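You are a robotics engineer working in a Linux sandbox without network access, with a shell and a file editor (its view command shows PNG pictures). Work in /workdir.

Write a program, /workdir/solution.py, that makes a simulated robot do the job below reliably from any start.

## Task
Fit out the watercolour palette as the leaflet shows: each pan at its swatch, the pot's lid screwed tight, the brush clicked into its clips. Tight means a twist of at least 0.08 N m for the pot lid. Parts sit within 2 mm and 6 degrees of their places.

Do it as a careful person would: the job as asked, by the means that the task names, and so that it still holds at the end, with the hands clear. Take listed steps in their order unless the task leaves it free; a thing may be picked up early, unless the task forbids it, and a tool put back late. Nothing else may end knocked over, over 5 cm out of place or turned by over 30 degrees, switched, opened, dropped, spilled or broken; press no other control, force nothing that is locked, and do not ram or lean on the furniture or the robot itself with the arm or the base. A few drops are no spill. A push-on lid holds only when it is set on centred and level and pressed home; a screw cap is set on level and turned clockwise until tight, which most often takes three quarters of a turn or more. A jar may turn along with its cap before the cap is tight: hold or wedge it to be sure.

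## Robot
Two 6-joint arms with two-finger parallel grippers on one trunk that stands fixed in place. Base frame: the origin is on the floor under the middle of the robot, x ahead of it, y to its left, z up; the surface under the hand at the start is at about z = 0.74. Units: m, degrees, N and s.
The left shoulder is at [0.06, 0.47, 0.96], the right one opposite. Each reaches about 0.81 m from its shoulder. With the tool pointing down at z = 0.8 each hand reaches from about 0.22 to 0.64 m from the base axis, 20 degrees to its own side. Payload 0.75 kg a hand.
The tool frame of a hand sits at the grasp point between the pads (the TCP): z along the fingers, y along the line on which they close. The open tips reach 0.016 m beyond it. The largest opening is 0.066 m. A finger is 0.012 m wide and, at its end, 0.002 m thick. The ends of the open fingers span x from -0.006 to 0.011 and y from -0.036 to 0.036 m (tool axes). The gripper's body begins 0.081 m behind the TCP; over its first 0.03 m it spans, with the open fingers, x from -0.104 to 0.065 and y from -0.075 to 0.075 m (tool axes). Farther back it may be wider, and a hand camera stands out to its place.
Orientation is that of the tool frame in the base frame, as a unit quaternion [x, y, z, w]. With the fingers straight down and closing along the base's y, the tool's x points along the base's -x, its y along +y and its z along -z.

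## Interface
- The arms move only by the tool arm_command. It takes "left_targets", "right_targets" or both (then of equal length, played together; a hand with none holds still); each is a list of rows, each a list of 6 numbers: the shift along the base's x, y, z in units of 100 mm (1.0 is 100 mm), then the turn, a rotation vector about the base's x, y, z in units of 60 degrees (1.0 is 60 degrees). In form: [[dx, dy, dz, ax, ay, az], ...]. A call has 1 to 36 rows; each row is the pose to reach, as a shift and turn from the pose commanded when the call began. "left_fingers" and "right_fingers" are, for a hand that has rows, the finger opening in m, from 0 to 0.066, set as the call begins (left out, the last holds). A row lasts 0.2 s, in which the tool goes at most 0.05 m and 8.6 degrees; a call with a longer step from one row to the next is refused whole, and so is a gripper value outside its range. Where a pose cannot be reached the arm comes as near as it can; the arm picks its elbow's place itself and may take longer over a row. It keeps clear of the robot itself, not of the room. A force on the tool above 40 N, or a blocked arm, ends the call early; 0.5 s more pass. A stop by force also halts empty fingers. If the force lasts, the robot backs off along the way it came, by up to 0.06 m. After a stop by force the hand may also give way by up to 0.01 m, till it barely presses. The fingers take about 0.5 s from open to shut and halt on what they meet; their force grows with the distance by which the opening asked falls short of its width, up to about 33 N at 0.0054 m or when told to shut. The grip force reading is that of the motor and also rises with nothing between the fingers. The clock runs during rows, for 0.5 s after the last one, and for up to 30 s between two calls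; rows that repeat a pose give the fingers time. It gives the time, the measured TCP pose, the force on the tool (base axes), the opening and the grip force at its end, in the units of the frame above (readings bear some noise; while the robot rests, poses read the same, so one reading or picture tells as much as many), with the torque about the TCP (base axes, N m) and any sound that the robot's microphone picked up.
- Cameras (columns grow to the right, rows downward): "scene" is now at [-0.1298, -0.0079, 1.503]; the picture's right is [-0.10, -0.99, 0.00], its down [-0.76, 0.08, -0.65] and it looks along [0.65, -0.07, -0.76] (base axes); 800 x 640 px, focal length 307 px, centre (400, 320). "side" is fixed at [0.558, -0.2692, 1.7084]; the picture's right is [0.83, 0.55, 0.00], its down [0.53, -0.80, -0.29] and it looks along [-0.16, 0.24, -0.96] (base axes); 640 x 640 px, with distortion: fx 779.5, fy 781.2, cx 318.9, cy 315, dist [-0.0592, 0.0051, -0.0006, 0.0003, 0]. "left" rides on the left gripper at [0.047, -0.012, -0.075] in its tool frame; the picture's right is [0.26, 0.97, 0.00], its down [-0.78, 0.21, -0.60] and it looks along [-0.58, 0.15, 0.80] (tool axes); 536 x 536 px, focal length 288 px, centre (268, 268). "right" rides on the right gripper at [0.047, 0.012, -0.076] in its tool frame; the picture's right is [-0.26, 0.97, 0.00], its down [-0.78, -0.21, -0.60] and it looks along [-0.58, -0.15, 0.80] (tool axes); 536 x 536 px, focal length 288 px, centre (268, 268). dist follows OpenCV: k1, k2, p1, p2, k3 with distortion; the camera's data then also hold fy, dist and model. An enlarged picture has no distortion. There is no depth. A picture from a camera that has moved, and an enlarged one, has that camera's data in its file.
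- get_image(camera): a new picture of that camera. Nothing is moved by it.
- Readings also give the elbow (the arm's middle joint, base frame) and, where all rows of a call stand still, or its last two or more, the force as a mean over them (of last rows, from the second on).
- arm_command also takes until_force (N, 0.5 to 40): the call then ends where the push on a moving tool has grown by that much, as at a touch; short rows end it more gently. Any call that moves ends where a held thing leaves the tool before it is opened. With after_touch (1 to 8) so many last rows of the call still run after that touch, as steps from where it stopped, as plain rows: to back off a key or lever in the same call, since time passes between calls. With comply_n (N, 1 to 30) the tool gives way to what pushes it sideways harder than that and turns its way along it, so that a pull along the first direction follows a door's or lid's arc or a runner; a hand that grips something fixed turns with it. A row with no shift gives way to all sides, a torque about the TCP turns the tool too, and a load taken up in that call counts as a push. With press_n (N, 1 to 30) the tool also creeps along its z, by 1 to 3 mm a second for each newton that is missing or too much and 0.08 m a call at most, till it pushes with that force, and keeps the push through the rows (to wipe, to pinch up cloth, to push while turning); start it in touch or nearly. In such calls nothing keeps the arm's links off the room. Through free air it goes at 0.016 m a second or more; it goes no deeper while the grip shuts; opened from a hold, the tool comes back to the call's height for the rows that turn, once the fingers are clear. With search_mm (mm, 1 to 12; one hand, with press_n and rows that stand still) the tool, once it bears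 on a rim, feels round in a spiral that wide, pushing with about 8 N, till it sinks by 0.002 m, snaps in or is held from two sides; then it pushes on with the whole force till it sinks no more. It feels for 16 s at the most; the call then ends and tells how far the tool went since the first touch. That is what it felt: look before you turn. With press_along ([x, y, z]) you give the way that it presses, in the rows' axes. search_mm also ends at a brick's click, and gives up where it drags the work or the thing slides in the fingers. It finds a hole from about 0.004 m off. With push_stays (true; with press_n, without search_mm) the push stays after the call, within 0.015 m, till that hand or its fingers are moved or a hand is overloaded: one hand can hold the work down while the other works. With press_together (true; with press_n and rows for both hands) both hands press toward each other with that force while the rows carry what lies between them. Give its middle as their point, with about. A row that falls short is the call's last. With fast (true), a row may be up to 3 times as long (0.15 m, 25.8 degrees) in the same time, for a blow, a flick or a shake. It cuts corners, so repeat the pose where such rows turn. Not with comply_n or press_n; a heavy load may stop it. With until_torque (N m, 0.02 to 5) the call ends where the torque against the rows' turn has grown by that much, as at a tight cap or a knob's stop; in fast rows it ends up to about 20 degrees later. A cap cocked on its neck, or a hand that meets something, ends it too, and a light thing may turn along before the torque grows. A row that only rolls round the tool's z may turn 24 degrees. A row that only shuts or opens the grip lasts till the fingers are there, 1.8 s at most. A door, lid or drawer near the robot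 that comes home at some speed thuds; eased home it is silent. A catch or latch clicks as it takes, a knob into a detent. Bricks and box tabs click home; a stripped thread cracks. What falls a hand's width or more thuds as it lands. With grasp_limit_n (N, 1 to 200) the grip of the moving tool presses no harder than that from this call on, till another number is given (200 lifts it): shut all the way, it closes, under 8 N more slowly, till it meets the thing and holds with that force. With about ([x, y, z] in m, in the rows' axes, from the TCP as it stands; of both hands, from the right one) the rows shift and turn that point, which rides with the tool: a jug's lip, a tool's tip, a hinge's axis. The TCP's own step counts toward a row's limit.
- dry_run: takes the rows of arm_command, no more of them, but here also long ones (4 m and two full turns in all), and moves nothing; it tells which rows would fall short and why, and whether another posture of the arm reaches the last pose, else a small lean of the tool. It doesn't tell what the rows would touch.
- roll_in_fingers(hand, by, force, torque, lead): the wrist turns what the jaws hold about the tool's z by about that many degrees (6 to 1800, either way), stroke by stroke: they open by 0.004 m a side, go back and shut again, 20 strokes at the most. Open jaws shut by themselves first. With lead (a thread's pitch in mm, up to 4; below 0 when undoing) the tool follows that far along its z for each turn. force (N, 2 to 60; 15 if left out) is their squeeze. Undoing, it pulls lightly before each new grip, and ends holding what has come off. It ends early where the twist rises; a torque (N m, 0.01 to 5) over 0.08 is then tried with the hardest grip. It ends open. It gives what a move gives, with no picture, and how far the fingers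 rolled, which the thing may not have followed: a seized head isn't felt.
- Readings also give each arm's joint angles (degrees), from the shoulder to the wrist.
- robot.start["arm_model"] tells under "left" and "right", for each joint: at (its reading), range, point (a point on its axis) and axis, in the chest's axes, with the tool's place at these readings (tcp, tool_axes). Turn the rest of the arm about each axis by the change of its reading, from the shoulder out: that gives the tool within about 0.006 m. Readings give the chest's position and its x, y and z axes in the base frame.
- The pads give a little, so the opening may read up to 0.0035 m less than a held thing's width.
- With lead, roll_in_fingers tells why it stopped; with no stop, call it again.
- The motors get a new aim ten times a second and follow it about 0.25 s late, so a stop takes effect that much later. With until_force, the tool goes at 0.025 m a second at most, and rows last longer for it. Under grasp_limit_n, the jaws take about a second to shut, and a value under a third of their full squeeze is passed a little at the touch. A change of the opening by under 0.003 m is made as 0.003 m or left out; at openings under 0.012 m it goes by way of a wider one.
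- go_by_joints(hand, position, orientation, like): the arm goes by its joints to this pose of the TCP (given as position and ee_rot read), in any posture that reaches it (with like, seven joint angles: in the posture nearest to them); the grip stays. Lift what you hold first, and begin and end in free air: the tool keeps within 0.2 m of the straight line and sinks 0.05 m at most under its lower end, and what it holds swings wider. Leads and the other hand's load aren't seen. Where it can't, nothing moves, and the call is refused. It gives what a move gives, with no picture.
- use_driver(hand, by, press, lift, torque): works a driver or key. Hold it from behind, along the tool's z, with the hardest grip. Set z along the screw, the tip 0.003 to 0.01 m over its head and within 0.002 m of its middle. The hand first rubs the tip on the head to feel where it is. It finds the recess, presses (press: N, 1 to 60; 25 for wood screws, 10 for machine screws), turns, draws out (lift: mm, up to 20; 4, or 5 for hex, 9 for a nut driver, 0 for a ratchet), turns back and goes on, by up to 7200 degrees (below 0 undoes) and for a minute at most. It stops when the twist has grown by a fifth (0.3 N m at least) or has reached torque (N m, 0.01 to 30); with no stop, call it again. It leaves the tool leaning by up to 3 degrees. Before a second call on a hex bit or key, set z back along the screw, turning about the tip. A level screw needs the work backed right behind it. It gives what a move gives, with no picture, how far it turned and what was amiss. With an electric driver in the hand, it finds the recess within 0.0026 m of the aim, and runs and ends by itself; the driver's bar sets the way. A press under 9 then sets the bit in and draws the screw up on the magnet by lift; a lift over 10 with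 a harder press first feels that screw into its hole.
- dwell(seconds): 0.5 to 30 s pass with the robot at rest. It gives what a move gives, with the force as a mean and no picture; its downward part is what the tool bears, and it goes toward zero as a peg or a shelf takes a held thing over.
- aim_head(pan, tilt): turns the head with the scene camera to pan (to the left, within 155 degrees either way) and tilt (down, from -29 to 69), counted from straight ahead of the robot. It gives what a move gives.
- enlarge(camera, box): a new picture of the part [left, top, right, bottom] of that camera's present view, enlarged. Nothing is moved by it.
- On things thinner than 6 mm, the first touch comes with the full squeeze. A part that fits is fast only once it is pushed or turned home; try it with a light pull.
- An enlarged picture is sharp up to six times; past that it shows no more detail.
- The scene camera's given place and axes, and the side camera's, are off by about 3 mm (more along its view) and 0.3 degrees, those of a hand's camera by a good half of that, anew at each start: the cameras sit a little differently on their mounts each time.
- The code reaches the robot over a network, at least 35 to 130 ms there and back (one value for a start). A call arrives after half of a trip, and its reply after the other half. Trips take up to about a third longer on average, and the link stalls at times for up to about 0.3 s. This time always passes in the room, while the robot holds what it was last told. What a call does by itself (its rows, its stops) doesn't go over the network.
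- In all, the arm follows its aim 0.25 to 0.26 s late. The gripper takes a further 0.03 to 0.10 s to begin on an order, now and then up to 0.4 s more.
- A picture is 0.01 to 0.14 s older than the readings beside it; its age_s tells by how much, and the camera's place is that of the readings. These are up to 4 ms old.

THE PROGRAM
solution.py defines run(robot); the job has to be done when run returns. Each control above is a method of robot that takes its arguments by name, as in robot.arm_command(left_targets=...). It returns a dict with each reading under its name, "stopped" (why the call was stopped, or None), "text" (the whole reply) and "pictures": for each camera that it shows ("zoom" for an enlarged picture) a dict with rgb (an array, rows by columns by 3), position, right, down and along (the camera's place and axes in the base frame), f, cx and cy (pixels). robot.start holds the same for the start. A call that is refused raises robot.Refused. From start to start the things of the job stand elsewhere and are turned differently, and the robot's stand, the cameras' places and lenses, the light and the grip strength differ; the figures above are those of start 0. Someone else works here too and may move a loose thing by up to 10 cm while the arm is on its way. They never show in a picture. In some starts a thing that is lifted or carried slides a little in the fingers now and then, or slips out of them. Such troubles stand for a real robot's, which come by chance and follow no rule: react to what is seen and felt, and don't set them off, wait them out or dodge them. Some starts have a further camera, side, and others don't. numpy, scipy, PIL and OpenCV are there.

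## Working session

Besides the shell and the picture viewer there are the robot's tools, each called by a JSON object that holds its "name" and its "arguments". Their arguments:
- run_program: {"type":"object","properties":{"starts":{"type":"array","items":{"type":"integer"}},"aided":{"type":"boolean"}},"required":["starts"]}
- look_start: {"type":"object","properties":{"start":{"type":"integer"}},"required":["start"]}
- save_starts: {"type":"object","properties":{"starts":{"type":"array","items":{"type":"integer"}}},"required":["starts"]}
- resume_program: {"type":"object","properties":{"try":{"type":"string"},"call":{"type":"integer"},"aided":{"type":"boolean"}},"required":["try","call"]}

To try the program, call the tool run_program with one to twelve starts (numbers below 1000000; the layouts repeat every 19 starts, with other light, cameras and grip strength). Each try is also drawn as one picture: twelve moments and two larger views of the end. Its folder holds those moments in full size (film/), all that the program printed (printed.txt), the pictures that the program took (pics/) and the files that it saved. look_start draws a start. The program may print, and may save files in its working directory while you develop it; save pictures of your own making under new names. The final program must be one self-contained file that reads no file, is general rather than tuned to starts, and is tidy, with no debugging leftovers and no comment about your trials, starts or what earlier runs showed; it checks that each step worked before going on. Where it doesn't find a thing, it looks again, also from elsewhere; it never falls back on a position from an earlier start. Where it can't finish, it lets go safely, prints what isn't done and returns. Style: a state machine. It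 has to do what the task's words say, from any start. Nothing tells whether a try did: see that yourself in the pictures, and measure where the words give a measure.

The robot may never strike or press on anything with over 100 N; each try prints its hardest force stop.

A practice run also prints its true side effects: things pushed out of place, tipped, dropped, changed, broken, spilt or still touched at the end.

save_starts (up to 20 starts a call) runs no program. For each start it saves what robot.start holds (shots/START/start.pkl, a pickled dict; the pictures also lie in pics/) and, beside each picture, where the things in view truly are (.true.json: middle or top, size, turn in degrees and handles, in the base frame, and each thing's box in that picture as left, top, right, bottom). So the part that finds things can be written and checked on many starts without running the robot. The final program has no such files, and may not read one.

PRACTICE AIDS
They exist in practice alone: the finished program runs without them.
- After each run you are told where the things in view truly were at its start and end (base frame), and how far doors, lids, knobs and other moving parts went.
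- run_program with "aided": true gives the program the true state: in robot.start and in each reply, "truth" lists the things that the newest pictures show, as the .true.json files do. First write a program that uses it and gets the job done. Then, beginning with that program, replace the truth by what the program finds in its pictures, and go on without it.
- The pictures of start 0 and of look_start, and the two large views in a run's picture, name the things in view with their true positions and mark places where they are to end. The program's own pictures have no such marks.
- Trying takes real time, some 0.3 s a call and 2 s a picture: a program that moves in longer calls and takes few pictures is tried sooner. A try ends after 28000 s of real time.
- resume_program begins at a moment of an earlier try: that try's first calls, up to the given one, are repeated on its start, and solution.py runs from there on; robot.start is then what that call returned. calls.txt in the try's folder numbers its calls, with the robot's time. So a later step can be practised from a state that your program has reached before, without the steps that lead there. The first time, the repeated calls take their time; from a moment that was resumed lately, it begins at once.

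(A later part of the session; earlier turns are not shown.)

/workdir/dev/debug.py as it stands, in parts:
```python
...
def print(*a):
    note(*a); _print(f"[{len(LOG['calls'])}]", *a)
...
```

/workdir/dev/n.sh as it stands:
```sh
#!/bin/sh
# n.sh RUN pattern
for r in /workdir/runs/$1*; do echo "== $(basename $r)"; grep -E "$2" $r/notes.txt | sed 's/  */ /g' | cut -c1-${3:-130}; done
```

{"name": "run_program", "arguments": {"starts": [19,27,30,20]}}

```text
start 19: the program ran to its end; ended at 502 s after 316 calls; force stops 0; side effects: none; picture: runs/025_start19/film.png
truly, at the start (base frame, m): watercolour palette middle [0.425, -0.052, 0.748], turned -90.0 degrees; paint pan middle [0.427, 0.194, 0.747], turned -132.0 degrees; paint pan middle [0.382, 0.134, 0.747], turned -66.0 degrees; paint pan middle [0.515, 0.13, 0.747], turned 42.0 degrees; paint pan middle [0.24, 0.167, 0.747], turned -173.0 degrees; paint pan middle [0.324, 0.186, 0.747], turned 129.0 degrees; paint pan middle [0.503, 0.217, 0.747], turned -152.0 degrees; paint pan middle [0.281, 0.253, 0.747], turned -100.0 degrees; paint pan middle [0.452, 0.117, 0.747], turned 52.0 degrees; mixing dish middle [0.52, -0.226, 0.748], turned 1.0 degrees; water pot middle [0.397, -0.234, 0.759], turned -22.0 degrees; pot lid middle [0.31, -0.332, 0.746], turned 164.0 degrees; travel brush middle [0.239, -0.191, 0.752], turned -101.0 degrees; brush rest middle [0.24, -0.187, 0.746], turned -101.0 degrees; mould rib middle [0.282, 0.355, 0.747], turned -90.0 degrees; mould rib middle [0.282, 0.4, 0.747], turned -90.0 degrees
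truly, at the end (base frame, m): watercolour palette middle [0.42, -0.048, 0.748], turned -90.0 degrees; paint pan middle [0.418, 0.05, 0.755], turned -90.0 degrees; paint pan middle [0.418, 0.022, 0.755], turned 90.0 degrees; paint pan middle [0.418, -0.006, 0.755], turned -90.0 degrees; paint pan middle [0.418, -0.034, 0.755], turned -90.0 degrees; paint pan middle [0.418, -0.062, 0.755], turned -90.0 degrees; paint pan middle [0.418, -0.09, 0.755], turned 90.0 degrees; paint pan middle [0.418, -0.118, 0.755], turned -90.0 degrees; paint pan middle [0.418, -0.146, 0.755], turned -91.0 degrees; mixing dish middle [0.366, 0.003, 0.756], turned -90.0 degrees; water pot middle [0.361, -0.122, 0.767], turned 160.0 degrees; pot lid middle [0.361, -0.122, 0.784], turned 104.0 degrees; travel brush middle [0.324, -0.052, 0.757], turned -90.0 degrees; mould rib middle [0.282, 0.4, 0.747], turned -90.0 degrees; mould rib middle [0.282, 0.445, 0.747], turned -90.0 degrees; mould rib middle [0.282, 0.355, 0.747], turned -90.0 degrees
[155] pick: the pan 8 is not where it was
[316] The palette is fitted out.

start 27: the program ran to its end; ended at 890 s after 526 calls; force stops 0; side effects: none; picture: runs/025_start27/film.png
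truly, at the start (base frame, m): watercolour palette middle [0.452, -0.154, 0.748], turned 93.0 degrees; paint pan middle [0.484, 0.162, 0.747], turned 127.0 degrees; paint pan middle [0.259, -0.064, 0.747], turned -71.0 degrees; paint pan middle [0.499, 0.027, 0.747], turned 16.0 degrees; paint pan middle [0.269, 0.015, 0.747], turned -85.0 degrees; paint pan middle [0.289, 0.136, 0.747], turned -128.0 degrees; paint pan middle [0.553, 0.027, 0.747], turned -180.0 degrees; paint pan middle [0.218, 0.066, 0.747], turned -94.0 degrees; paint pan middle [0.445, 0.086, 0.747], turned 82.0 degrees; mixing dish middle [0.458, -0.4, 0.748], turned 52.0 degrees; water pot middle [0.341, -0.348, 0.759], turned -122.0 degrees; pot lid middle [0.314, -0.438, 0.746], turned 21.0 degrees; travel brush middle [0.246, -0.298, 0.752], turned -119.0 degrees; brush rest middle [0.249, -0.295, 0.746], turned -119.0 degrees; mould rib middle [0.282, 0.255, 0.747], turned -90.0 degrees; mould rib middle [0.282, 0.3, 0.747], turned -90.0 degrees
truly, at the end (base frame, m): watercolour palette middle [0.448, -0.157, 0.748], turned 93.0 degrees; paint pan middle [0.455, -0.255, 0.755], turned 93.0 degrees; paint pan middle [0.454, -0.227, 0.755], turned 93.0 degrees; paint pan middle [0.452, -0.199, 0.755], turned 94.0 degrees; paint pan middle [0.451, -0.17, 0.755], turned 93.0 degrees; paint pan middle [0.45, -0.143, 0.755], turned -88.0 degrees; paint pan middle [0.448, -0.115, 0.755], turned 93.0 degrees; paint pan middle [0.447, -0.087, 0.755], turned -87.0 degrees; paint pan middle [0.446, -0.059, 0.755], turned 93.0 degrees; mixing dish middle [0.505, -0.204, 0.756], turned 93.0 degrees; water pot middle [0.503, -0.08, 0.767], turned -21.0 degrees; pot lid middle [0.503, -0.08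, 0.784], turned -49.0 degrees; travel brush middle [0.544, -0.148, 0.757], turned 93.0 degrees; mould rib middle [0.282, 0.39, 0.747], turned -90.0 degrees; mould rib middle [0.282, 0.345, 0.747], turned -90.0 degrees; mould rib middle [0.282, 0.3, 0.747], turned -90.0 degrees
[8] calibrate: the palette is not where it was
[241] search: the pan 7 is nowhere to be seen
[277] search: the pan 7 is nowhere to be seen
[420] tighten: the right hand can't reach its goal
[526] The palette is fitted out.

start 30: the program ran to its end; ended at 71 s after 36 calls; force stops 0; side effects: none; picture: runs/025_start30/film.png
truly, at the start (base frame, m): watercolour palette middle [0.467, -0.179, 0.748], turned 3.0 degrees; paint pan middle [0.384, -0.014, 0.747], turned 17.0 degrees; paint pan middle [0.27, -0.061, 0.747], turned 11.0 degrees; paint pan middle [0.585, 0.089, 0.747], turned -4.0 degrees; paint pan middle [0.268, 0.052, 0.747], turned 89.0 degrees; paint pan middle [0.219, 0.162, 0.747], turned -76.0 degrees; paint pan middle [0.534, -0.004, 0.747], turned -125.0 degrees; paint pan middle [0.414, 0.116, 0.747], turned -24.0 degrees; paint pan middle [0.468, 0.033, 0.747], turned 19.0 degrees; mixing dish middle [0.446, -0.398, 0.748], turned 24.0 degrees; water pot middle [0.283, -0.219, 0.759], turned 173.0 degrees; pot lid middle [0.294, -0.372, 0.746], turned 171.0 degrees; travel brush middle [0.233, -0.328, 0.752], turned -93.0 degrees; brush rest middle [0.234, -0.324, 0.746], turned -93.0 degrees; mould rib middle [0.282, 0.255, 0.747], turned -90.0 degrees; mould rib middle [0.282, 0.3, 0.747], turned -90.0 degrees
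truly, at the end (base frame, m): watercolour palette middle [0.467, -0.18, 0.748], turned 3.0 degrees; paint pan middle [0.369, -0.186, 0.755], turned 3.0 degrees; paint pan middle [0.27, -0.061, 0.747], turned 11.0 degrees; paint pan middle [0.585, 0.089, 0.747], turned -4.0 degrees; paint pan middle [0.268, 0.052, 0.747], turned 89.0 degrees; paint pan middle [0.219, 0.162, 0.747], turned -76.0 degrees; paint pan middle [0.534, -0.004, 0.747], turned -125.0 degrees; paint pan middle [0.414, 0.116, 0.747], turned -24.0 degrees; paint pan middle [0.468, 0.033, 0.747], turned 19.0 degrees; mixing dish middle [0.446, -0.398, 0.748], turned 24.0 degrees; water pot middle [0.283, -0.219, 0.759], turned 173.0 degrees; pot lid middle [0.294, -0.372, 0.746], turned 171.0 degrees; travel brush middle [0.233, -0.328, 0.752], turned -93.0 degrees; brush rest middle [0.234, -0.324, 0.746], turned -93.0 degrees; mould rib middle [0.282, 0.39, 0.747], turned -90.0 degrees; mould rib middle [0.282, 0.345, 0.747], turned -90.0 degrees
[34] pick: the left hand can't reach its goal
[36] survey: the left hand can't reach its goal
[36] survey: the left hand can't reach its goal
[36] survey: the left hand can't reach its goal
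[36] survey: the left hand can't reach its goal
[36] survey: the left hand can't reach its goal
[36] survey: the left hand can't reach its goal
[36] survey: the left hand can't reach its goal
[36] survey: the left hand can't reach its goal
[36] survey: the left hand can't reach its goal
[36] survey: the left hand can't reach its goal
[36] survey: the left hand can't reach its goal
[36] survey: the left hand can't reach its goal
[36] finish: the left hand can't reach its goal
[36] Not done: pan 2, pan 3, pan 4, pan 5, pan 6, pan 7, pan 8, mixing dish, pot, lid, brush

start 20: the program ran to its end; ended at 1826 s after 1588 calls; force stops 0; side effects: none; picture: runs/025_start20/film.png
truly, at the start (base frame, m): watercolour palette middle [0.433, -0.043, 0.748], turned -95.0 degrees; paint pan middle [0.412, 0.193, 0.747], turned -73.0 degrees; paint pan middle [0.218, 0.003, 0.747], turned -108.0 degrees; paint pan middle [0.563, 0.162, 0.747], turned -163.0 degrees; paint pan middle [0.32, 0.21, 0.747], turned -88.0 degrees; paint pan middle [0.484, 0.201, 0.747], turned -176.0 degrees; paint pan middle [0.502, 0.138, 0.747], turned 81.0 degrees; paint pan middle [0.222, 0.286, 0.747], turned -81.0 degrees; paint pan middle [0.414, 0.126, 0.747], turned 151.0 degrees; mixing dish middle [0.521, -0.304, 0.748], turned 51.0 degrees; water pot middle [0.375, -0.219, 0.759], turned -59.0 degrees; pot lid middle [0.405, -0.308, 0.746], turned 126.0 degrees; travel brush middle [0.299, -0.293, 0.752], turned -80.0 degrees; brush rest middle [0.298, -0.289, 0.746], turned -80.0 degrees; mould rib middle [0.282, 0.355, 0.747], turned -90.0 degrees; mould rib middle [0.282, 0.4, 0.747], turned -90.0 degrees
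truly, at the end (base frame, m): watercolour palette middle [0.432, -0.032, 0.748], turned -96.0 degrees; paint pan middle [0.44, 0.066, 0.755], turned -96.0 degrees; paint pan middle [0.437, 0.038, 0.755], turned -96.0 degrees; paint pan middle [0.434, 0.011, 0.755], turned 84.0 degrees; paint pan middle [0.431, -0.018, 0.755], turned 84.0 degrees; paint pan middle [0.429, -0.046, 0.755], turned 84.0 degrees; paint pan middle [0.426, -0.073, 0.755], turned 84.0 degrees; paint pan middle [0.423, -0.101, 0.755], turned 84.0 degrees; paint pan middle [0.42, -0.129, 0.755], turned 83.0 degrees; mixing dish middle [0.382, 0.024, 0.756], turned -96.0 degrees; water pot middle [0.366, -0.099, 0.767], turned 109.0 degrees; pot lid middle [0.366, -0.099, 0.784], turned 61.0 degrees; travel brush middle [0.415, -0.279, 0.744], turned 0.0 degrees; mould rib middle [0.282, 0.445, 0.747], turned -90.0 degrees; mould rib middle [0.282, 0.4, 0.747], turned -90.0 degrees; mould rib middle [0.282, 0.49, 0.747], turned -90.0 degrees
[487] clip: the brush does not snap in
[633] clip: the brush does not snap in
[661] clip: the palette is not where it was
[805] clip: the brush does not snap in
[971] clip: the brush does not snap in
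[1103] clip: the brush does not snap in
[1269] clip: the brush does not snap in
[1396] clip: the brush does not snap in
[1562] clip: the brush does not snap in
[1570] clip: the palette is not where it was
[1588] Not done: brush
```

```bash
cd /workdir && dev/n.sh 025 "\] lid |neck|check lid|inspect|plan .*(relay|cost [4-9]|cost [0-9][0-9])" 120; dev/n.sh 025_start20 "touch|press|plan brush|in hand brush" 150 | head -60
```

```text
== 025_start19
[152] plan pan 8 left lean 0 x0 cost 4.0 [450.43 117.7 753.07] relay
[162] plan pan 8 left lean 0 x0 cost 4.0 [400.84 199.42 752.98] relay
[243] neck 0.91 1.00 [-0.45 -0.17 0.7 -0.04 0.04 -0. ]
[247] lid dipped 4.3 -0.3 6.6 3.5
[248] lid pulled -2.1 -0.4 5.7 0.1
[249] lid level -1.2 0.5 4.4 1.8
[253] lid down -0.8 0.5 3.9 9.4
[288] check lid 1.00 [-1.02 -0.58 0.67] 0.3
[316] inspect 1.00 1.00 1.00 1.00 1.00 1.00 1.00 1.00 1.00 0.00 0.00 0.95 []
== 025_start20
[41] plan pan 2 right lean 20 x1 cost 4.6 [219.33 3.56 753.63] relay
[174] plan pan 7 left lean -10 x1 cost 4.2 [223.64 287.47 754. ] relay
[213] plan pan 8 left lean 0 x0 cost 4.0 [413.13 125.49 753.1 ] relay
[295] neck 0.83 1.00 [ 1.81 0.42 0.45 -0.01 0.01 -0. ]
[300] lid dipped 3.9 -0.2 5.6 3.0
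[301] lid pulled -2.5 -0.4 5.7 1.2
[302] lid level -3.0 -0.2 4.2 1.8
[306] lid down -1.3 0.0 3.4 9.4
[341] check lid 1.00 [-1.01 -0.91 0.67] 0.4
[639] plan brush right lean 0 x0 cost 4.0 None relay
[811] plan brush right lean 0 x0 cost 4.0 None relay
[1109] plan brush right lean 0 x0 cost 4.0 None relay
[1402] plan brush right lean 0 x0 cost 4.0 None relay
[1576] plan brush right lean 0 x0 cost 4.0 None relay
== 025_start27
[22] plan pan 1 left lean 0 x0 cost 4.0 [478.95 155.6 753.2 ] relay
[123] plan pan 5 left lean 0 x0 cost 4.0 [284.95 130.19 752.95] relay
[166] plan pan 6 left lean 38 x0 cost 6.5 [548.44 21.77 753.48] relay
[286] plan pan 7 left lean -10 x1 cost 4.2 [216.04 59.23 754.12] relay
[399] neck 0.89 1.00 [ 0.46 -0.73 0.54 0.04 -0.04 -0. ]
[409] lid dipped 4.9 -0.4 4.4 2.5
[410] lid pulled -3.6 -0.1 6.4 0.7
[411] lid level -2.0 -0.0 5.8 0.2
[417] lid down -1.1 0.1 4.4 9.3
[489] check lid 1.00 [-0.28 -1.39 0.91] 0.7
[526] inspect 1.00 1.00 1.00 1.00 1.00 1.00 1.00 1.00 1.00 0.00 0.00 0.89 []
== 025_start30
== 025_start20
[341] plan brush right lean 0 x0 cost 0.0 [ 297.37 -287.05 752.48] 
[351] in hand brush 0.93 0.41 [-0.53 -0.14 -0.83 0.01 1.78 -0.05]
[353] in hand brush 0.93 0.41 [-0.29 0.14 -0.73 -0. 1.26 0.06]
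[363] touch [-1.09 0.13 -0.4 0.01 0.27 -0.14] 6.3 
[364] press 9 [-1.35 0.54 -1.29 0.17 0.44 -0.14] 12.2 
[365] press 12 [-1.37 0.55 -1.79 0.16 0.6 -0.22] 14.4 
[366] press 15 [-1.39 0.49 -1.88 0.32 0.76 -0.14] 19.5 
[367] press 18 [-1.41 0.48 -1.88 0.24 0.84 -0.23] 22.9 
[368] press 21 [-1.44 0.51 -1.88 0.4 1.01 -0.23] 27.6 
[371] in hand brush 1.00 0.39 [-0.18 -0.08 -0.87 0.01 1.65 -0.22]
[381] touch [-1.57 1.16 -1.13 0.23 0.41 -0.07] 11.9 
[384] in hand brush 0.96 0.38 [-0.16 0.16 -0.44 -0. 0.98 0.02]
[395] touch [-1.34 0.85 -1.51 0.06 0.27 -0.21] 8.3 
[398] in hand brush 1.00 0.36 [-0.1 0.1 -0.26 -0.06 0.79 -0.79]
[409] touch [-0.97 0.04 0.05 0.05 0.06 0.14] 9.7 
[410] press 9 [-0.88 0.15 0.05 0.05 0.06 0.14] 12.8 
[411] press 12 [-0.88 0.15 0.05 0.05 0.06 0.14] 15.8 
[412] press 15 [-0.87 0.14 0.05 -0.02 -0.01 0.22] 16.6 
[413] press 18 [-0.88 0.24 0.05 -0.02 -0.01 0.22] 22.4 
[414] press 21 [-0.97 0.32 0.05 -0.1 -0.1 0.22] 24.3 
[417] in hand brush 1.00 0.35 [-0.07 0.03 -0.19 0.02 0.42 0.16]
[429] touch [-0.51 -0.18 -1.42 -0.03 0.06 -0.13] 9.5 
[430] press 9 [-0.5 -0.17 -1.42 0.05 -0.02 -0.13] 13.4 
[431] press 12 [-0.5 -0.07 -1.42 0.05 -0.02 -0.13] 17.2 
[432] press 15 [-0.58 0.01 -1.53 0.12 -0.25 -0.3 ] 20.8 
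[433] press 18 [-0.63 0.07 -1.54 0.05 -0.66 -0.29] 23.1 
[434] press 21 [-0.73 0.06 -1.54 0.05 -0.66 -0.29] 26.5 
[437] in hand brush 0.96 0.35 [-0.13 0.07 -0.2 -0.06 0.74 -0.61]
[446] touch [-0.81 0.35 -1.8 -0.09 0.29 -0.4 ] 12.2 
[447] press 9 [-0.91 0.35 -1.7 0.06 0.3 -0.41] 15.4 
[448] press 12 [-0.9 0.44 -1.7 0.05 0.14 -0.57] 18.3 
[449] press 15 [-0.89 0.44 -1.7 0.13 0.06 -0.58] 21.2 
[450] press 18 [-0.99 0.43 -1.71 0.13 0.06 -0.58] 24.3 
[451] press 21 [-0.99 0.45 -1.7 0.3 0.06 -0.5 ] 26.3 
[454] in hand brush 0.96 0.35 [-0.24 0.15 -0.3 -0.03 1.37 -0.39]
[464] touch [-1.3 -0.52 -0.66 0.2 0.24 -0.45] 13.5 
[465] press 9 [-1.28 -0.53 -0.67 0.2 0.08 -0.45] 10.9 
[466] press 12 [-1.18 -0.52 -0.57 0.2 0.08 -0.45] 14.8 
[467] press 15 [-1.2 -0.5 -0.56 0.44 0.16 -0.46] 17.0 
[468] press 18 [-1.2 -0.5 -0.56 0.44 0.16 -0.46] 20.4 
[469] press 21 [-1.18 -0.5 -0.57 0.45 -0. -0.38] 23.9 
[472] in hand brush 0.96 0.35 [-0.12 0. -0.12 -0.01 0.89 -0.16]
[480] touch [-0.81 0.25 1.81 -0.1 0.53 0.18] 14.9 
[481] press 9 [-0.8 0.26 1.81 -0.02 0.45 0.17] 14.2 
[482] press 12 [-0.8 0.26 1.91 -0.02 0.45 0.17] 14.8 
[483] press 15 [-0.79 0.26 1.91 0.06 0.37 0.16] 18.8 
[484] press 18 [-0.79 0.36 1.8 0.14 0.29 0.16] 23.2 
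[485] press 21 [-0.88 0.36 1.8 0.23 0.21 0.31] 25.6 
[493] plan brush right lean 0 x0 cost 0.0 None 
[495] in hand brush 0.96 0.35 [ 0.01 -0.01 0.19 0.02 -0.21 0.15]
[497] in hand brush 0.96 0.35 [-0. 0.05 -0.02 -0. 0.48 -0.04]
[509] touch [-1.27 -0.12 1.77 0.13 0.35 0.21] 12.8 
[510] press 9 [-1.19 -0.01 1.77 0.05 0.43 0.21] 12.2 
[511] press 12 [-1.19 -0.01 1.77 0.05 0.43 0.21] 16.0 
[512] press 15 [-1.18 -0. 1.77 0.14 0.36 0.28] 18.6 
[513] press 18 [-1.08 0.01 1.77 0.14 0.36 0.28] 21.7 
[514] press 21 [-1.09 0.11 1.77 0.14 0.36 0.28] 24.1 
[517] in hand brush 0.96 0.35 [-0.06 -0.01 -0.05 0.01 0.38 0.03]
[528] touch [-0.79 0.8 0.38 0.13 0.1 0.02] 9.4 
```

```bash
cd /workdir && python3 dev/show.py 025_start20 -c 342 372 | cut -c1-200; python3 dev/show.py 025_start20 342 372 0.95 3
```

```text
342 pick set_fingers r 1 [ 363.35 -102.74  837.78] off [-0.4  2.   3.6] 0.9d F [ 3.  5. -3.] gap 0.0175 
343 pick travel/go r 14 [ 298.99 -288.    800.83] off [ 1.6 -0.8  1.3] 0.5d F [ 4.  4. -4.] gap 0.0175 
344 pic r Brush 0.92/0.89 d[ 3.06 -0.21 -0.76  0.    0.51 -0.01]
345 pick settle/go r 2 [ 296.18 -291.71  772.13] off [-1.6 -1.4 -0.6] 0.2d F [ 1. -0.  4.] gap 0.0175 
346 pick settle/go r 2 [ 296.44 -290.67  771.52] off [-1.3 -0.4 -1.2] 0.2d F [-3. -2.  1.] gap 0.0175 
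347 pic r Brush 0.89/1.00 d[-0.83  0.26 -0.57 -0.01  0.33  0.05]
348 pick settle/go r 2 [ 298.08 -288.61  763.72] off [0.2 0.8 0.6] 0.6d F [-4. -3.  3.] gap 0.0175 
349 pick set_fingers r 1 [ 300.17 -286.81  763.66] off [2.3 2.6 0.5] 0.7d F [-1. -1.  2.] gap 0.0075 
350 clip travel/go r 16 [331.36 -26.26 790.66] off [-0.7  0.7  1.4] 0.8d F [-0.  1.  2.] gap 0.0075 
351 pic r Brush 0.93/0.41 d[-0.15  0.14  0.9   0.03 -1.78  0.03] Palette 0.94/0.09 d[ 0.68  0.39 -0.02  0.16  0.56 -0.03]
352 clip go r 2 [331.45 -29.78 773.12] off [-0.6 -1.4 -3.9] 0.4d F [-0. -1.  4.] gap 0.0075 
353 pic r Brush 0.93/0.41 d[-0.02 -0.14  0.77  0.01 -1.26 -0.07] Palette 0.94/0.06 d[ 0.14  0.13 -0.62 -0.37  0.18 -0.19]
354 clip settle/go r 2 [331.07 -28.23 771.14] off [-1.3  0.2 -3.5] 0.3d F [ 5.  7. -5.] gap 0.0073 
355 clip settle/go r 2 [332.98 -29.32 774.25] off [ 0.6 -0.9 -0.4] 0.1d F [ 2.  4. -5.] gap 0.0073 
356 clip settle/go r 2 [332.59 -29.02 774.54] off [ 0.2 -0.6 -0.1] 0.3d F [ 0.  2. -4.] gap 0.0073 
357 clip feel_down/go r 2 [332.97 -27.23 771.97] off [ 0.6  1.2 -0.6] 0.7d F [-2. -2.  2.] gap 0.0073 
358 clip feel_down/go r 2 [332.58 -28.13 771.26] off [0.2 0.3 1.3] 0.4d F [-4. -6.  2.] gap 0.0073 
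359 clip feel_down/go r 2 [332.08 -28.43 769.44] off [-0.3  0.   0.2] 0.2d F [-6. -7.  1.] gap 0.0073 
360 clip feel_down/go r 2 [332.58 -27.53 767.56] off [0.2 0.9 0.1] 0.3d F [-0.  1.  4.] gap 0.0073 
361 clip feel_down/go r 2 [332.57 -27.53 767.36] off [0.2 0.9 1.8] 0.3d F [-1. -1.  7.] gap 0.0073 
362 clip feel_down/go r 2 [332.58 -27.53 767.26] off [0.2 0.9 1.9] 0.3d F [-0.  0.  6.] gap 0.0073 
363 clip feel_down/go r 2 [332.58 -27.43 767.26] off [0.2 1.  2. ] 0.3d F [-2. -2.  6.] gap 0.0073 
364 clip go r 2 [332.98 -27.24 766.37] off [ 0.4  0.2 -0.9] 0.2d F [ 3.  4. 12.] gap 0.0073 
365 clip go r 2 [332.99 -27.24 765.87] off [ 0.  -0.  -0.5] 0.2d F [ 2.  3. 14.] gap 0.0073 
366 clip go r 2 [332.89 -27.24 765.78] off [-0.1 -0.  -0.1] 0.2d F [ 2.  2. 20.] gap 0.0073 
367 clip go r 2 [332.9  -27.24 765.79] off [ 0. -0.  0.] 0.1d F [-4. -7. 23.] gap 0.0073 
368 clip go r 2 [332.9  -27.25 765.8 ] off [ 0. -0.  0.] 0.2d F [ 0. -1. 28.] gap 0.0073 
369 clip go r 2 [332.8  -27.05 765.69] off [-0.1  0.2 -0.1] 0.1d F [-2. -1.  4.] gap 0.0073 
370 clip go r 2 [333.48 -26.23 775.21] off [0.7 0.8 0.5] 0.4d F [ 2.  2. -4.] gap 0.0073 
371 pic r Brush 1.00/0.39 d[ 0.17  0.08  0.92  0.03 -1.65  0.2 ] Palette 0.91/0.06 d[-1.49 -0.55 -0.23 -0.36 -0.41 -0.03]
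372 clip settle/go r 2 [329.65 -29.75 772.09] off [-2.4 -2.9 -2.1] 0.6d F [ 3.  5. -2.] gap 0.0073 
```

View /workdir/v/a.png

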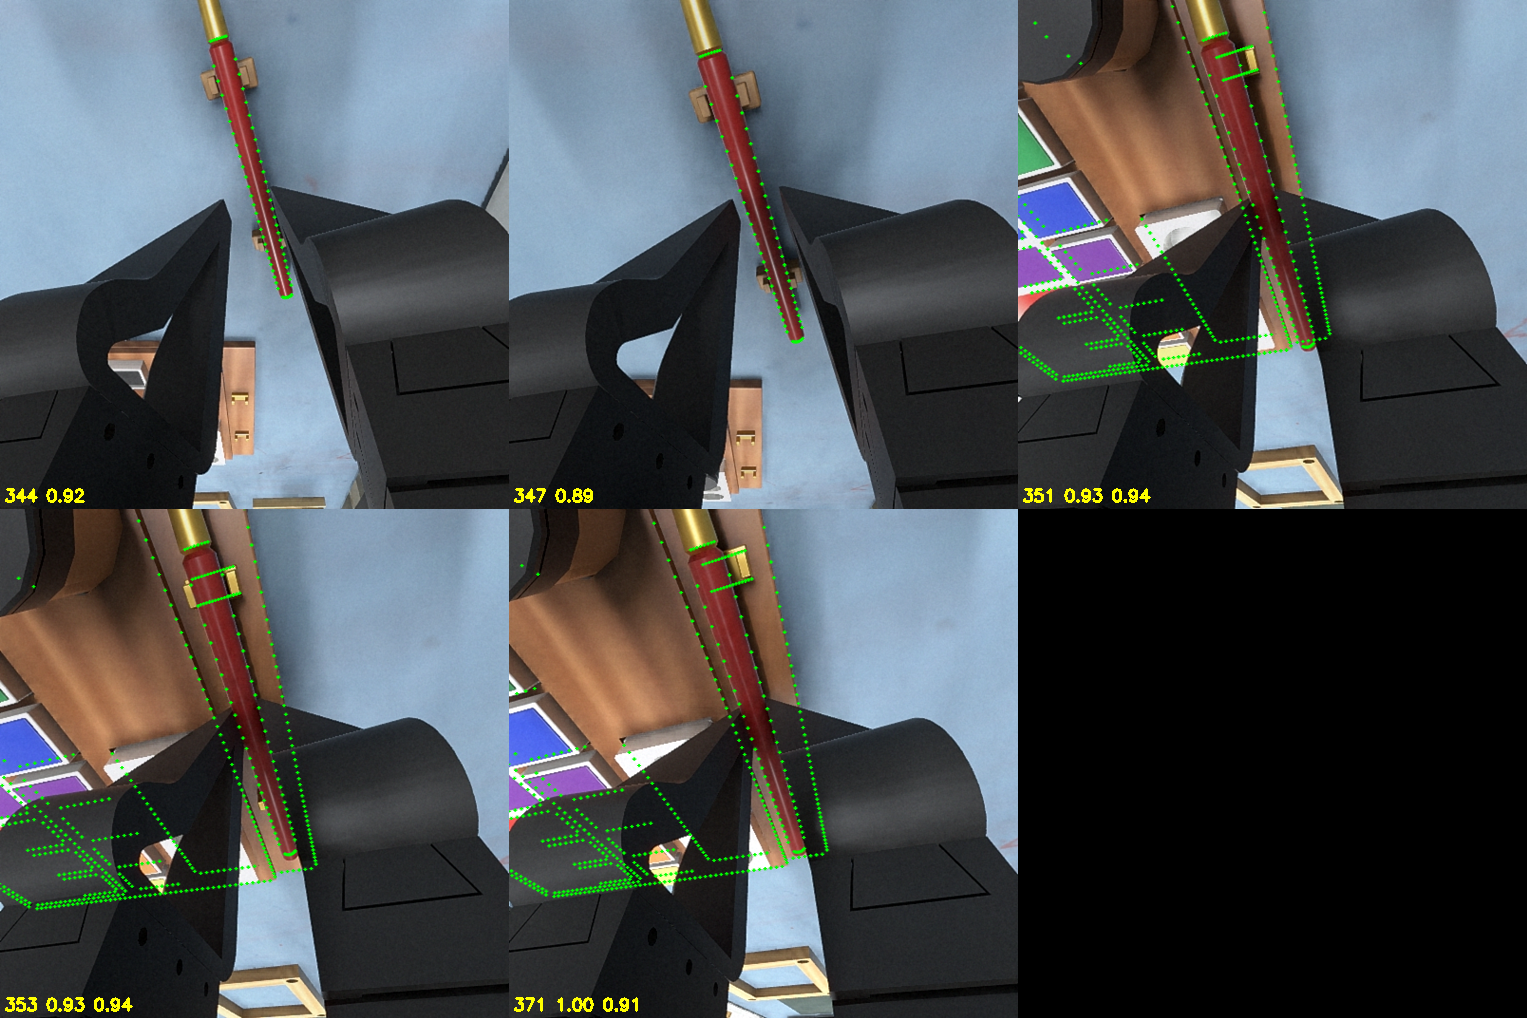

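```bash
cd /workdir && cp solution.py /tmp/sol_keep.py && cat > solution.py <<'EOF'
import numpy as np, cv2
def run(robot):
    def save(n, p): cv2.imwrite(n + ".png", p["rgb"][:, :, ::-1])
    r = robot.get_image(camera="right"); save("a_right", r["pictures"]["right"])
    for t in r["truth"]["things"] if isinstance(r["truth"], dict) else r["truth"]:
        if "brush" in t["name"] or "palette" in t["name"]: print({k: v for k, v in t.items() if k != "box"})
    r = robot.aim_head(pan=-4, tilt=60)
    p = robot.get_image(camera="scene")["pictures"]["scene"]
    d = np.array([0.335, -0.03, 0.76]) - p["position"]
    u, v = p["cx"] + p["f"] * (d @ p["right"]) / (d @ p["along"]), p["cy"] + p["f"] * (d @ p["down"]) / (d @ p["along"])
    save("a_zoom", robot.enlarge(camera="scene", box=[int(u - 60), int(v - 48), int(u + 60), int(v + 48)])["pictures"]["zoom"])
EOF
```

```text
(no output)
```

{"name": "resume_program", "arguments": {"try": "025_start20", "call": 368, "aided": true}}

```text
start 20: the program ran to its end; ended at 582 s after 4 calls; force stops 0; side effects: wc box is still touched; wc brush is still touched; picture: runs/026_start20/film.png
truly, at the start (base frame, m): watercolour palette middle [0.433, -0.043, 0.748], turned -95.0 degrees; paint pan middle [0.412, 0.193, 0.747], turned -73.0 degrees; paint pan middle [0.218, 0.003, 0.747], turned -108.0 degrees; paint pan middle [0.563, 0.162, 0.747], turned -163.0 degrees; paint pan middle [0.32, 0.21, 0.747], turned -88.0 degrees; paint pan middle [0.484, 0.201, 0.747], turned -176.0 degrees; paint pan middle [0.502, 0.138, 0.747], turned 81.0 degrees; paint pan middle [0.222, 0.286, 0.747], turned -81.0 degrees; paint pan middle [0.414, 0.126, 0.747], turned 151.0 degrees; mixing dish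 middle [0.521, -0.304, 0.748], turned 51.0 degrees; water pot middle [0.375, -0.219, 0.759], turned -59.0 degrees; pot lid middle [0.405, -0.308, 0.746], turned 126.0 degrees; travel brush middle [0.299, -0.293, 0.752], turned -80.0 degrees; brush rest middle [0.298, -0.289, 0.746], turned -80.0 degrees; mould rib middle [0.282, 0.355, 0.747], turned -90.0 degrees; mould rib middle [0.282, 0.4, 0.747], turned -90.0 degrees
truly, at the end (base frame, m): watercolour palette middle [0.428, -0.036, 0.748], turned -95.0 degrees; paint pan middle [0.435, 0.062, 0.755], turned -95.0 degrees; paint pan middle [0.432, 0.034, 0.755], turned -95.0 degrees; paint pan middle [0.429, 0.006, 0.755], turned 85.0 degrees; paint pan middle [0.427, -0.022, 0.755], turned 85.0 degrees; paint pan middle [0.425, -0.05, 0.755], turned 85.0 degrees; paint pan middle [0.423, -0.078, 0.755], turned 85.0 degrees; paint pan middle [0.421, -0.105, 0.755], turned 85.0 degrees; paint pan middle [0.418, -0.134, 0.755], turned 84.0 degrees; mixing dish middle [0.378, 0.018, 0.756], turned -95.0 degrees; water pot middle [0.364, -0.105, 0.767], turned 110.0 degrees; pot lid middle [0.364, -0.105, 0.784], turned 62.0 degrees; travel brush middle [0.333, -0.031, 0.756], turned -95.0 degrees; mould rib middle [0.282, 0.445, 0.747], turned -90.0 degrees; mould rib middle [0.282, 0.4, 0.747], turned -90.0 degrees; mould rib middle [0.282, 0.49, 0.747], turned -90.0 degrees
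{'name': 'watercolour palette', 'centre': [0.428, -0.036, 0.748], 'size': [0.24, 0.22, 0.017], 'yaw': -95.0, 'tilt': 0, 'foot_top_z': [0.74, 0.757]}
{'name': 'travel brush', 'centre': [0.333, -0.031, 0.756], 'size': [0.168, 0.009, 0.009], 'yaw': -95.0, 'tilt': 23, 'foot_top_z': [0.75, 0.762]}
```

```bash
cd /workdir && wc -l src/* && cat src/00_head.py src/10_shapes.py
```

```text
   80 src/00_head.py
  234 src/10_shapes.py
  200 src/20_vision.py
  286 src/30_arm.py
  166 src/40_bench.py
   96 src/50_plan.py
  477 src/60_job.py
 1539 total
"""Fit out the watercolour palette: pans, mixing dish, pot, lid and brush, in the leaflet's order.

The head camera finds the things. Each hand camera then measures a part against the fingers and
against its place by fitting edge models to the picture, which also calibrates that arm.
Poses are 4x4 matrices in metres; shapes are written down in millimetres.
"""
import enum
import functools
import itertools

import cv2
import numpy as np
from scipy.ndimage import gaussian_filter1d, maximum_filter
from scipy.optimize import linear_sum_assignment
from scipy.spatial.transform import Rotation

MM = 0.001
DEG = np.pi / 180
X, Y, Z = np.eye(3)
inv = np.linalg.inv
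norm = np.linalg.norm


# ---------------------------------------------------------------- poses

def rot(vector):
    return cv2.Rodrigues(np.asarray(vector, float))[0]


def rotvec(matrix):
    return Rotation.from_matrix(matrix[:3, :3]).as_rotvec()


def frame(rotation=np.eye(3), position=(0, 0, 0)):
    pose = np.eye(4)
    pose[:3, :3], pose[:3, 3] = rotation, position
    return pose


def shift(x=0.0, y=0.0, z=0.0):
    return frame(position=(x, y, z))


def turn(axis, angle):
    return frame(rot(np.asarray(axis) * angle))


def flat(x, y, z, yaw):
    return frame(rot(Z * yaw), (x, y, z))


def twist(vector):
    return frame(rot(vector[3:]), vector[:3])


def untwist(pose):
    return np.r_[pose[:3, 3], rotvec(pose)]


def apply(pose, points):
    return np.asarray(points) @ pose[:3, :3].T + pose[:3, 3]


def levelled(pose):
    return flat(*pose[:3, 3], yaw_of(pose))


def yaw_of(pose):
    return np.arctan2(pose[1, 0], pose[0, 0])


def tilt_of(pose):
    return np.arccos(np.clip(pose[2, 2], -1, 1))


def spread(side, height, tilt, yaw):
    """Covariance of a pose in its own frame, from standard deviations in mm and degrees."""
    return np.diag(np.r_[np.array([side, side, height]) * MM, np.array([tilt, tilt, yaw]) * DEG] ** 2)


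# ---------------------------------------------------------------- the things

TABLE = 0.740
PALETTE_TOP = 0.754


def box(half_x, half_y, x=0.0, y=0.0):
    return np.array([[-1, -1], [1, -1], [1, 1], [-1, 1]]) * [half_x, half_y] + [x, y]


def ring(radius, corners=32, x=0.0, y=0.0):
    angles = np.arange(corners) * 2 * np.pi / corners
    return np.stack([np.cos(angles), np.sin(angles)], 1) * radius + [x, y]


def prism(corners, bottom, top):
    return np.vstack([np.c_[corners, np.full(len(corners), z)] for z in (bottom, top)]) * MM


def patch(half_x, half_y, x=0.0, y=0.0, z=0.0):
    grid = itertools.product(np.linspace(-half_x, half_x, 7), np.linspace(-half_y, half_y, 7), [0])
    return (np.array(list(grid)) + [x, y, z]) * MM


class Outline:
    """Points along edges. Sign 1: brighter on the left of the way, as seen; -1: darker; 0: either."""

    def __init__(self, spacing, eye=(0, 0, 1)):
        self.spacing, self.eye, self.rows = spacing, np.array(eye) / MM, []

    def line(self, start, end, sign):
        start, end = np.array(start, float), np.array(end, float)
        length = norm(end - start)
        count = max(1, int(length / self.spacing - 0.5))
        offsets = (np.arange(count) - (count - 1) / 2) * self.spacing
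        way = (end - start) / length
        self.rows.append(np.c_[((start + end) / 2 + offsets[:, None] * way) * MM,
                               np.tile(np.r_[way, sign], (count, 1))])
        return self

    def loop(self, corners, z, sign, facing=(-1, 1)):
        """The sides of an anticlockwise polygon whose outsides face the eye by a cosine in this range."""
        for start, end in zip(corners, np.roll(corners, -1, 0)):
            view = self.eye - np.r_[(start + end) / 2, z]
            outward = np.array([end[1] - start[1], start[0] - end[0], 0])
            if facing[0] <= view @ outward / (norm(view) * norm(outward)) <= facing[1]:
                self.line((*start, z), (*end, z), sign)
        return self

    def arrays(self):
        rows = np.vstack(self.rows)
        return rows[:, :3], rows[:, 3:6], rows[:, 6]


NEAR, FAR = (0, 1), (-1, 0)


class Palette:
    """Origin in the middle of its top face; x runs from the first swatch to the last."""
    symmetry = 1
    columns = (np.arange(8) - 3.5) * 28
    body = prism(box(120, 110), -14, 0)
    shelf, insert = prism(box(120, 110), -14, -5), prism(box(120, 96, 0, 14), -14, 0)
    recesses = [box(12.4, 18.4, x, -2) for x in columns] + [box(51, 21, -50, -54), ring(22.2, 12, 75, -58)]
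    swatches = [patch(8, 10, x, 43) for x in columns]
    face = np.vstack([patch(0.5, 20, x + 14, 60) for x in columns[:-1]])

    def __init__(self):
        self.top = self.printed(Outline(3))
        for recess in self.recesses:
            self.top.loop(recess, 0, 0)

    def printed(self, outline):
        outline.loop(box(114.1, 40.1, 0, 63.95), 0.4, 1)
        for x in self.columns:
            corners = np.c_[box(11.35, 15, x, 43.75), np.full(4, 0.4)]
            for k in (3, 0, 1):
                outline.line(corners[k], corners[(k + 1) % 4], -1)
        outline.line((120, -82, 0), (120, 110, 0), 0).line((120, 110, 0), (-120, 110, 0), 0)
        return outline.line((-120, 110, 0), (-120, -82, 0), 0).line((-120, -109.6, -5.3), (120, -109.6, -5.3), 0)

    def edges(self, eye, coarse):
        outline = self.printed(Outline(4, eye))
        if not coarse:
            for recess in self.recesses:
                outline.loop(recess, 0, -1, (-1, -0.15))
            for x in (-120, 120):
                outline.line((x, -110, -5), (x, -82, -5), 0)
            if eye[1] + 82 * MM < -0.2 * eye[2]:
                outline.line((-120, -82, 0), (120, -82, 0), 1)
            outline.spacing = 1
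            for x in (-45, 45):
                if norm(eye[:2] / MM - [x, -96]) < 0.3 * eye[2] / MM:
                    outline.line((x + 3.5, -104, -4.5), (x + 3.5, -89, -4.5), 1)
                    outline.line((x - 3.5, -89, -4.5), (x - 3.5, -104, -4.5), 1)
        return outline.arrays()


class Shape:
    """A part, with its origin in the middle of its top face.

    It is held across its y, at hold_x, with the fingertips so deep below its origin. variants are the
    turns after which it is the same as before, and levels the heights at which it may lie. leeway is
    how far from its seat, sideways and in height, it may be measured and still count as seated.
    """
    heading, hold_x, squeeze = 0, 0.0, 15
    leeway = (1.8 * MM, 2 * MM)
    leans = (0, 10, -10, 20, -20, 27, -27, 33, -33, 38)

    @property
    def variants(self):
        count = self.symmetry or 24
        return [turn(Z, k * 2 * np.pi / count) for k in range(count)]


class Pan(Shape):
    symmetry = 2
    size, depth, play = np.array([24, 36, 13.5]) * MM, 8 * MM, 0.4 * MM
    levels = [TABLE + 13.5 * MM]
    body = prism(box(12, 18), -13.5, 0.5)
    face = patch(7, 13)
    top = Outline(1.5).loop(box(12, 18), 0, 1).loop(box(10.5, 16.5), 0, -1)

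    def edges(self, eye, coarse):
        outline, paint = Outline(2, eye).loop(box(11.86, 17.86), 0, 1), box(10.45, 16.47)
        return outline.loop(paint, 0, -1, NEAR).loop(paint, 0.5, -1, FAR).arrays()


class Dish(Shape):
    symmetry = 2
    size, depth, play = np.array([100, 40, 16]) * MM, 10 * MM, 1 * MM
    levels = [TABLE + 16 * MM]
    body = prism(box(50, 20), -16, 0)
    face = np.vstack([patch(45, 1, 0, y) for y in (-17, 17)])

    def __init__(self):
        self.top = self.outline(Outline(2))

    @staticmethod
    def outline(outline):
        for x in (-32, 0, 32):
            outline.loop(ring(13.45, 24, x), 0, -1)
        return outline.loop(box(50, 20), 0, 1)

    def edges(self, eye, coarse):
        return self.outline(Outline(3, eye)).arrays()


class Pot(Shape):
    symmetry = 0
    size, depth, play = np.array([41.2, 41.2, 39]) * MM, 24 * MM, 0.8 * MM
    levels = [TABLE + 39 * MM]
    body = np.vstack([prism(ring(20.6, 16), -39, -11), prism(ring(17.6, 16), -11, 0)])
    face = prism(ring(16.5), 0, 0)
    top = Outline(1.5).loop(ring(17.6, 48), 0, 0).loop(ring(15.4, 48), 0, 0)

    def edges(self, eye, coarse):
        outline = Outline(3, eye).loop(ring(17.6), 0, 0).loop(ring(15.4), 0, 0)
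        return outline.loop(ring(20.6), -11, 0, (0.05, 1)).loop(ring(17.6), -9.5, 0, (0.2, 1)).arrays()


class Lid(Shape):
    symmetry = 0
    size, depth, leans = np.array([43, 43, 13]) * MM, 9 * MM, (0,)
    levels, squeeze, leeway = [TABLE + 13 * MM], 33, (2.5 * MM, 1.5 * MM)
    body = prism(ring(21.5, 16), -13, 0)
    face = patch(12, 12)
    top = Outline(1.5).loop(ring(21, 48), 0, 0)

    def edges(self, eye, coarse):
        outline = Outline(3, eye).loop(ring(21.4), -0.7, -1, FAR).loop(ring(21.4), -12.6, -1, (0.1, 1))
        return outline.loop(ring(20.5), 0, 1, (0.1, 1)).arrays()


class Brush(Shape):
    """Origin on its axis, at the point that belongs midway between the clips; x towards the tip."""
    symmetry = 1
    size, depth, heading, hold_x = np.array([168, 9, 9]) * MM, 4 * MM, 180, 4 * MM
    variants = [turn(X, roll * DEG) for roll in (0, 10, -10, 20, -20, 30, -30, 38, -38)]
    levels, squeeze = [TABLE + 12.5 * MM, TABLE + 4.5 * MM], 33
    body = prism(box(84, 4.5, 4), -4.5, 4.5)
    face = patch(55, 1.5, -14, 0, 3)
    ferrule = patch(5, 1, 60, 0, 2.5)

    def edges(self, eye, coarse):
        up = np.r_[0, eye[1:]] / norm(eye[1:])
        left = np.cross(up, X)
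        outline = Outline(5)
        for side in (-1, 1):
            outline.line(-80 * X + 4.35 * side * left, 52 * X + 4.35 * side * left, 0)
        outline.spacing = 0.5
        for x, bulge, sign in ((-79.5, -up if eye[0] < -80 * MM else up, 0), (53.2, up, 1)):
            angles = np.linspace(0.9, -0.9, 9)
            arc = [x * X + 4.1 * (np.cos(angle) * bulge + np.sin(angle) * left) for angle in angles]
            for start, end in zip(arc, arc[1:]):
                outline.line(start, end, sign)
        return outline.arrays()


class Fingers:
    """The gripper in its tool frame."""
    tip = 16 * MM
    pad = 3.8 * MM

    @staticmethod
    def finger(side, gap):
        sections = [(16, -1, 8.7, 0, 2.5), (-30, -17, 23, 4, 26), (-50, -22, 29, 5, 30), (-66, -17, 27, 6, 30)]
        return np.array([(x, side * (gap / MM / 2 + y), z) for z, *span in sections
                         for x in span[:2] for y in span[2:]]) * MM

    @staticmethod
    @functools.cache
    def hull(gap):
        """Points on the outside of the fingertips, and of the rest of the hand."""
        ends = np.stack([Fingers.finger(side, gap).reshape(4, 4, 3) for side in (-1, 1)], 1).reshape(4, 8, 3)
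        tips = np.linspace(ends[0], ends[1], 16)[:8].reshape(-1, 4, 3)
        rest = np.vstack([ends[1:].reshape(-1, 3), prism(box(30, 75), -110, -81), prism(box(18, 30, 47), -100, -66),
                          prism(box(22, 22, -82), -135, -92), prism(ring(45, 8), -220, -160)])
        return np.vstack([*tips, *(tips[:, :2] + tips[:, 2:]) / 2]), rest

    @staticmethod
    def edges(eye, coarse):
        outline = Outline(1.5)
        for side in (-1, 1):
            corners = [(-10, 35.5, -9), (-1, 33, 16), (8.66, 33, 16), (8.66, 36.05, 16), (12.8, 44.2, -4)]
            corners = np.array(corners) * [1, side, 1]
            for k in (0, 1, 3):
                outline.line(corners[k], corners[k + 1], side)
        return outline.arrays()


PALETTE, PAN, DISH, POT, LID, BRUSH = Palette(), Pan(), Dish(), Pot(), Lid(), Brush()
```

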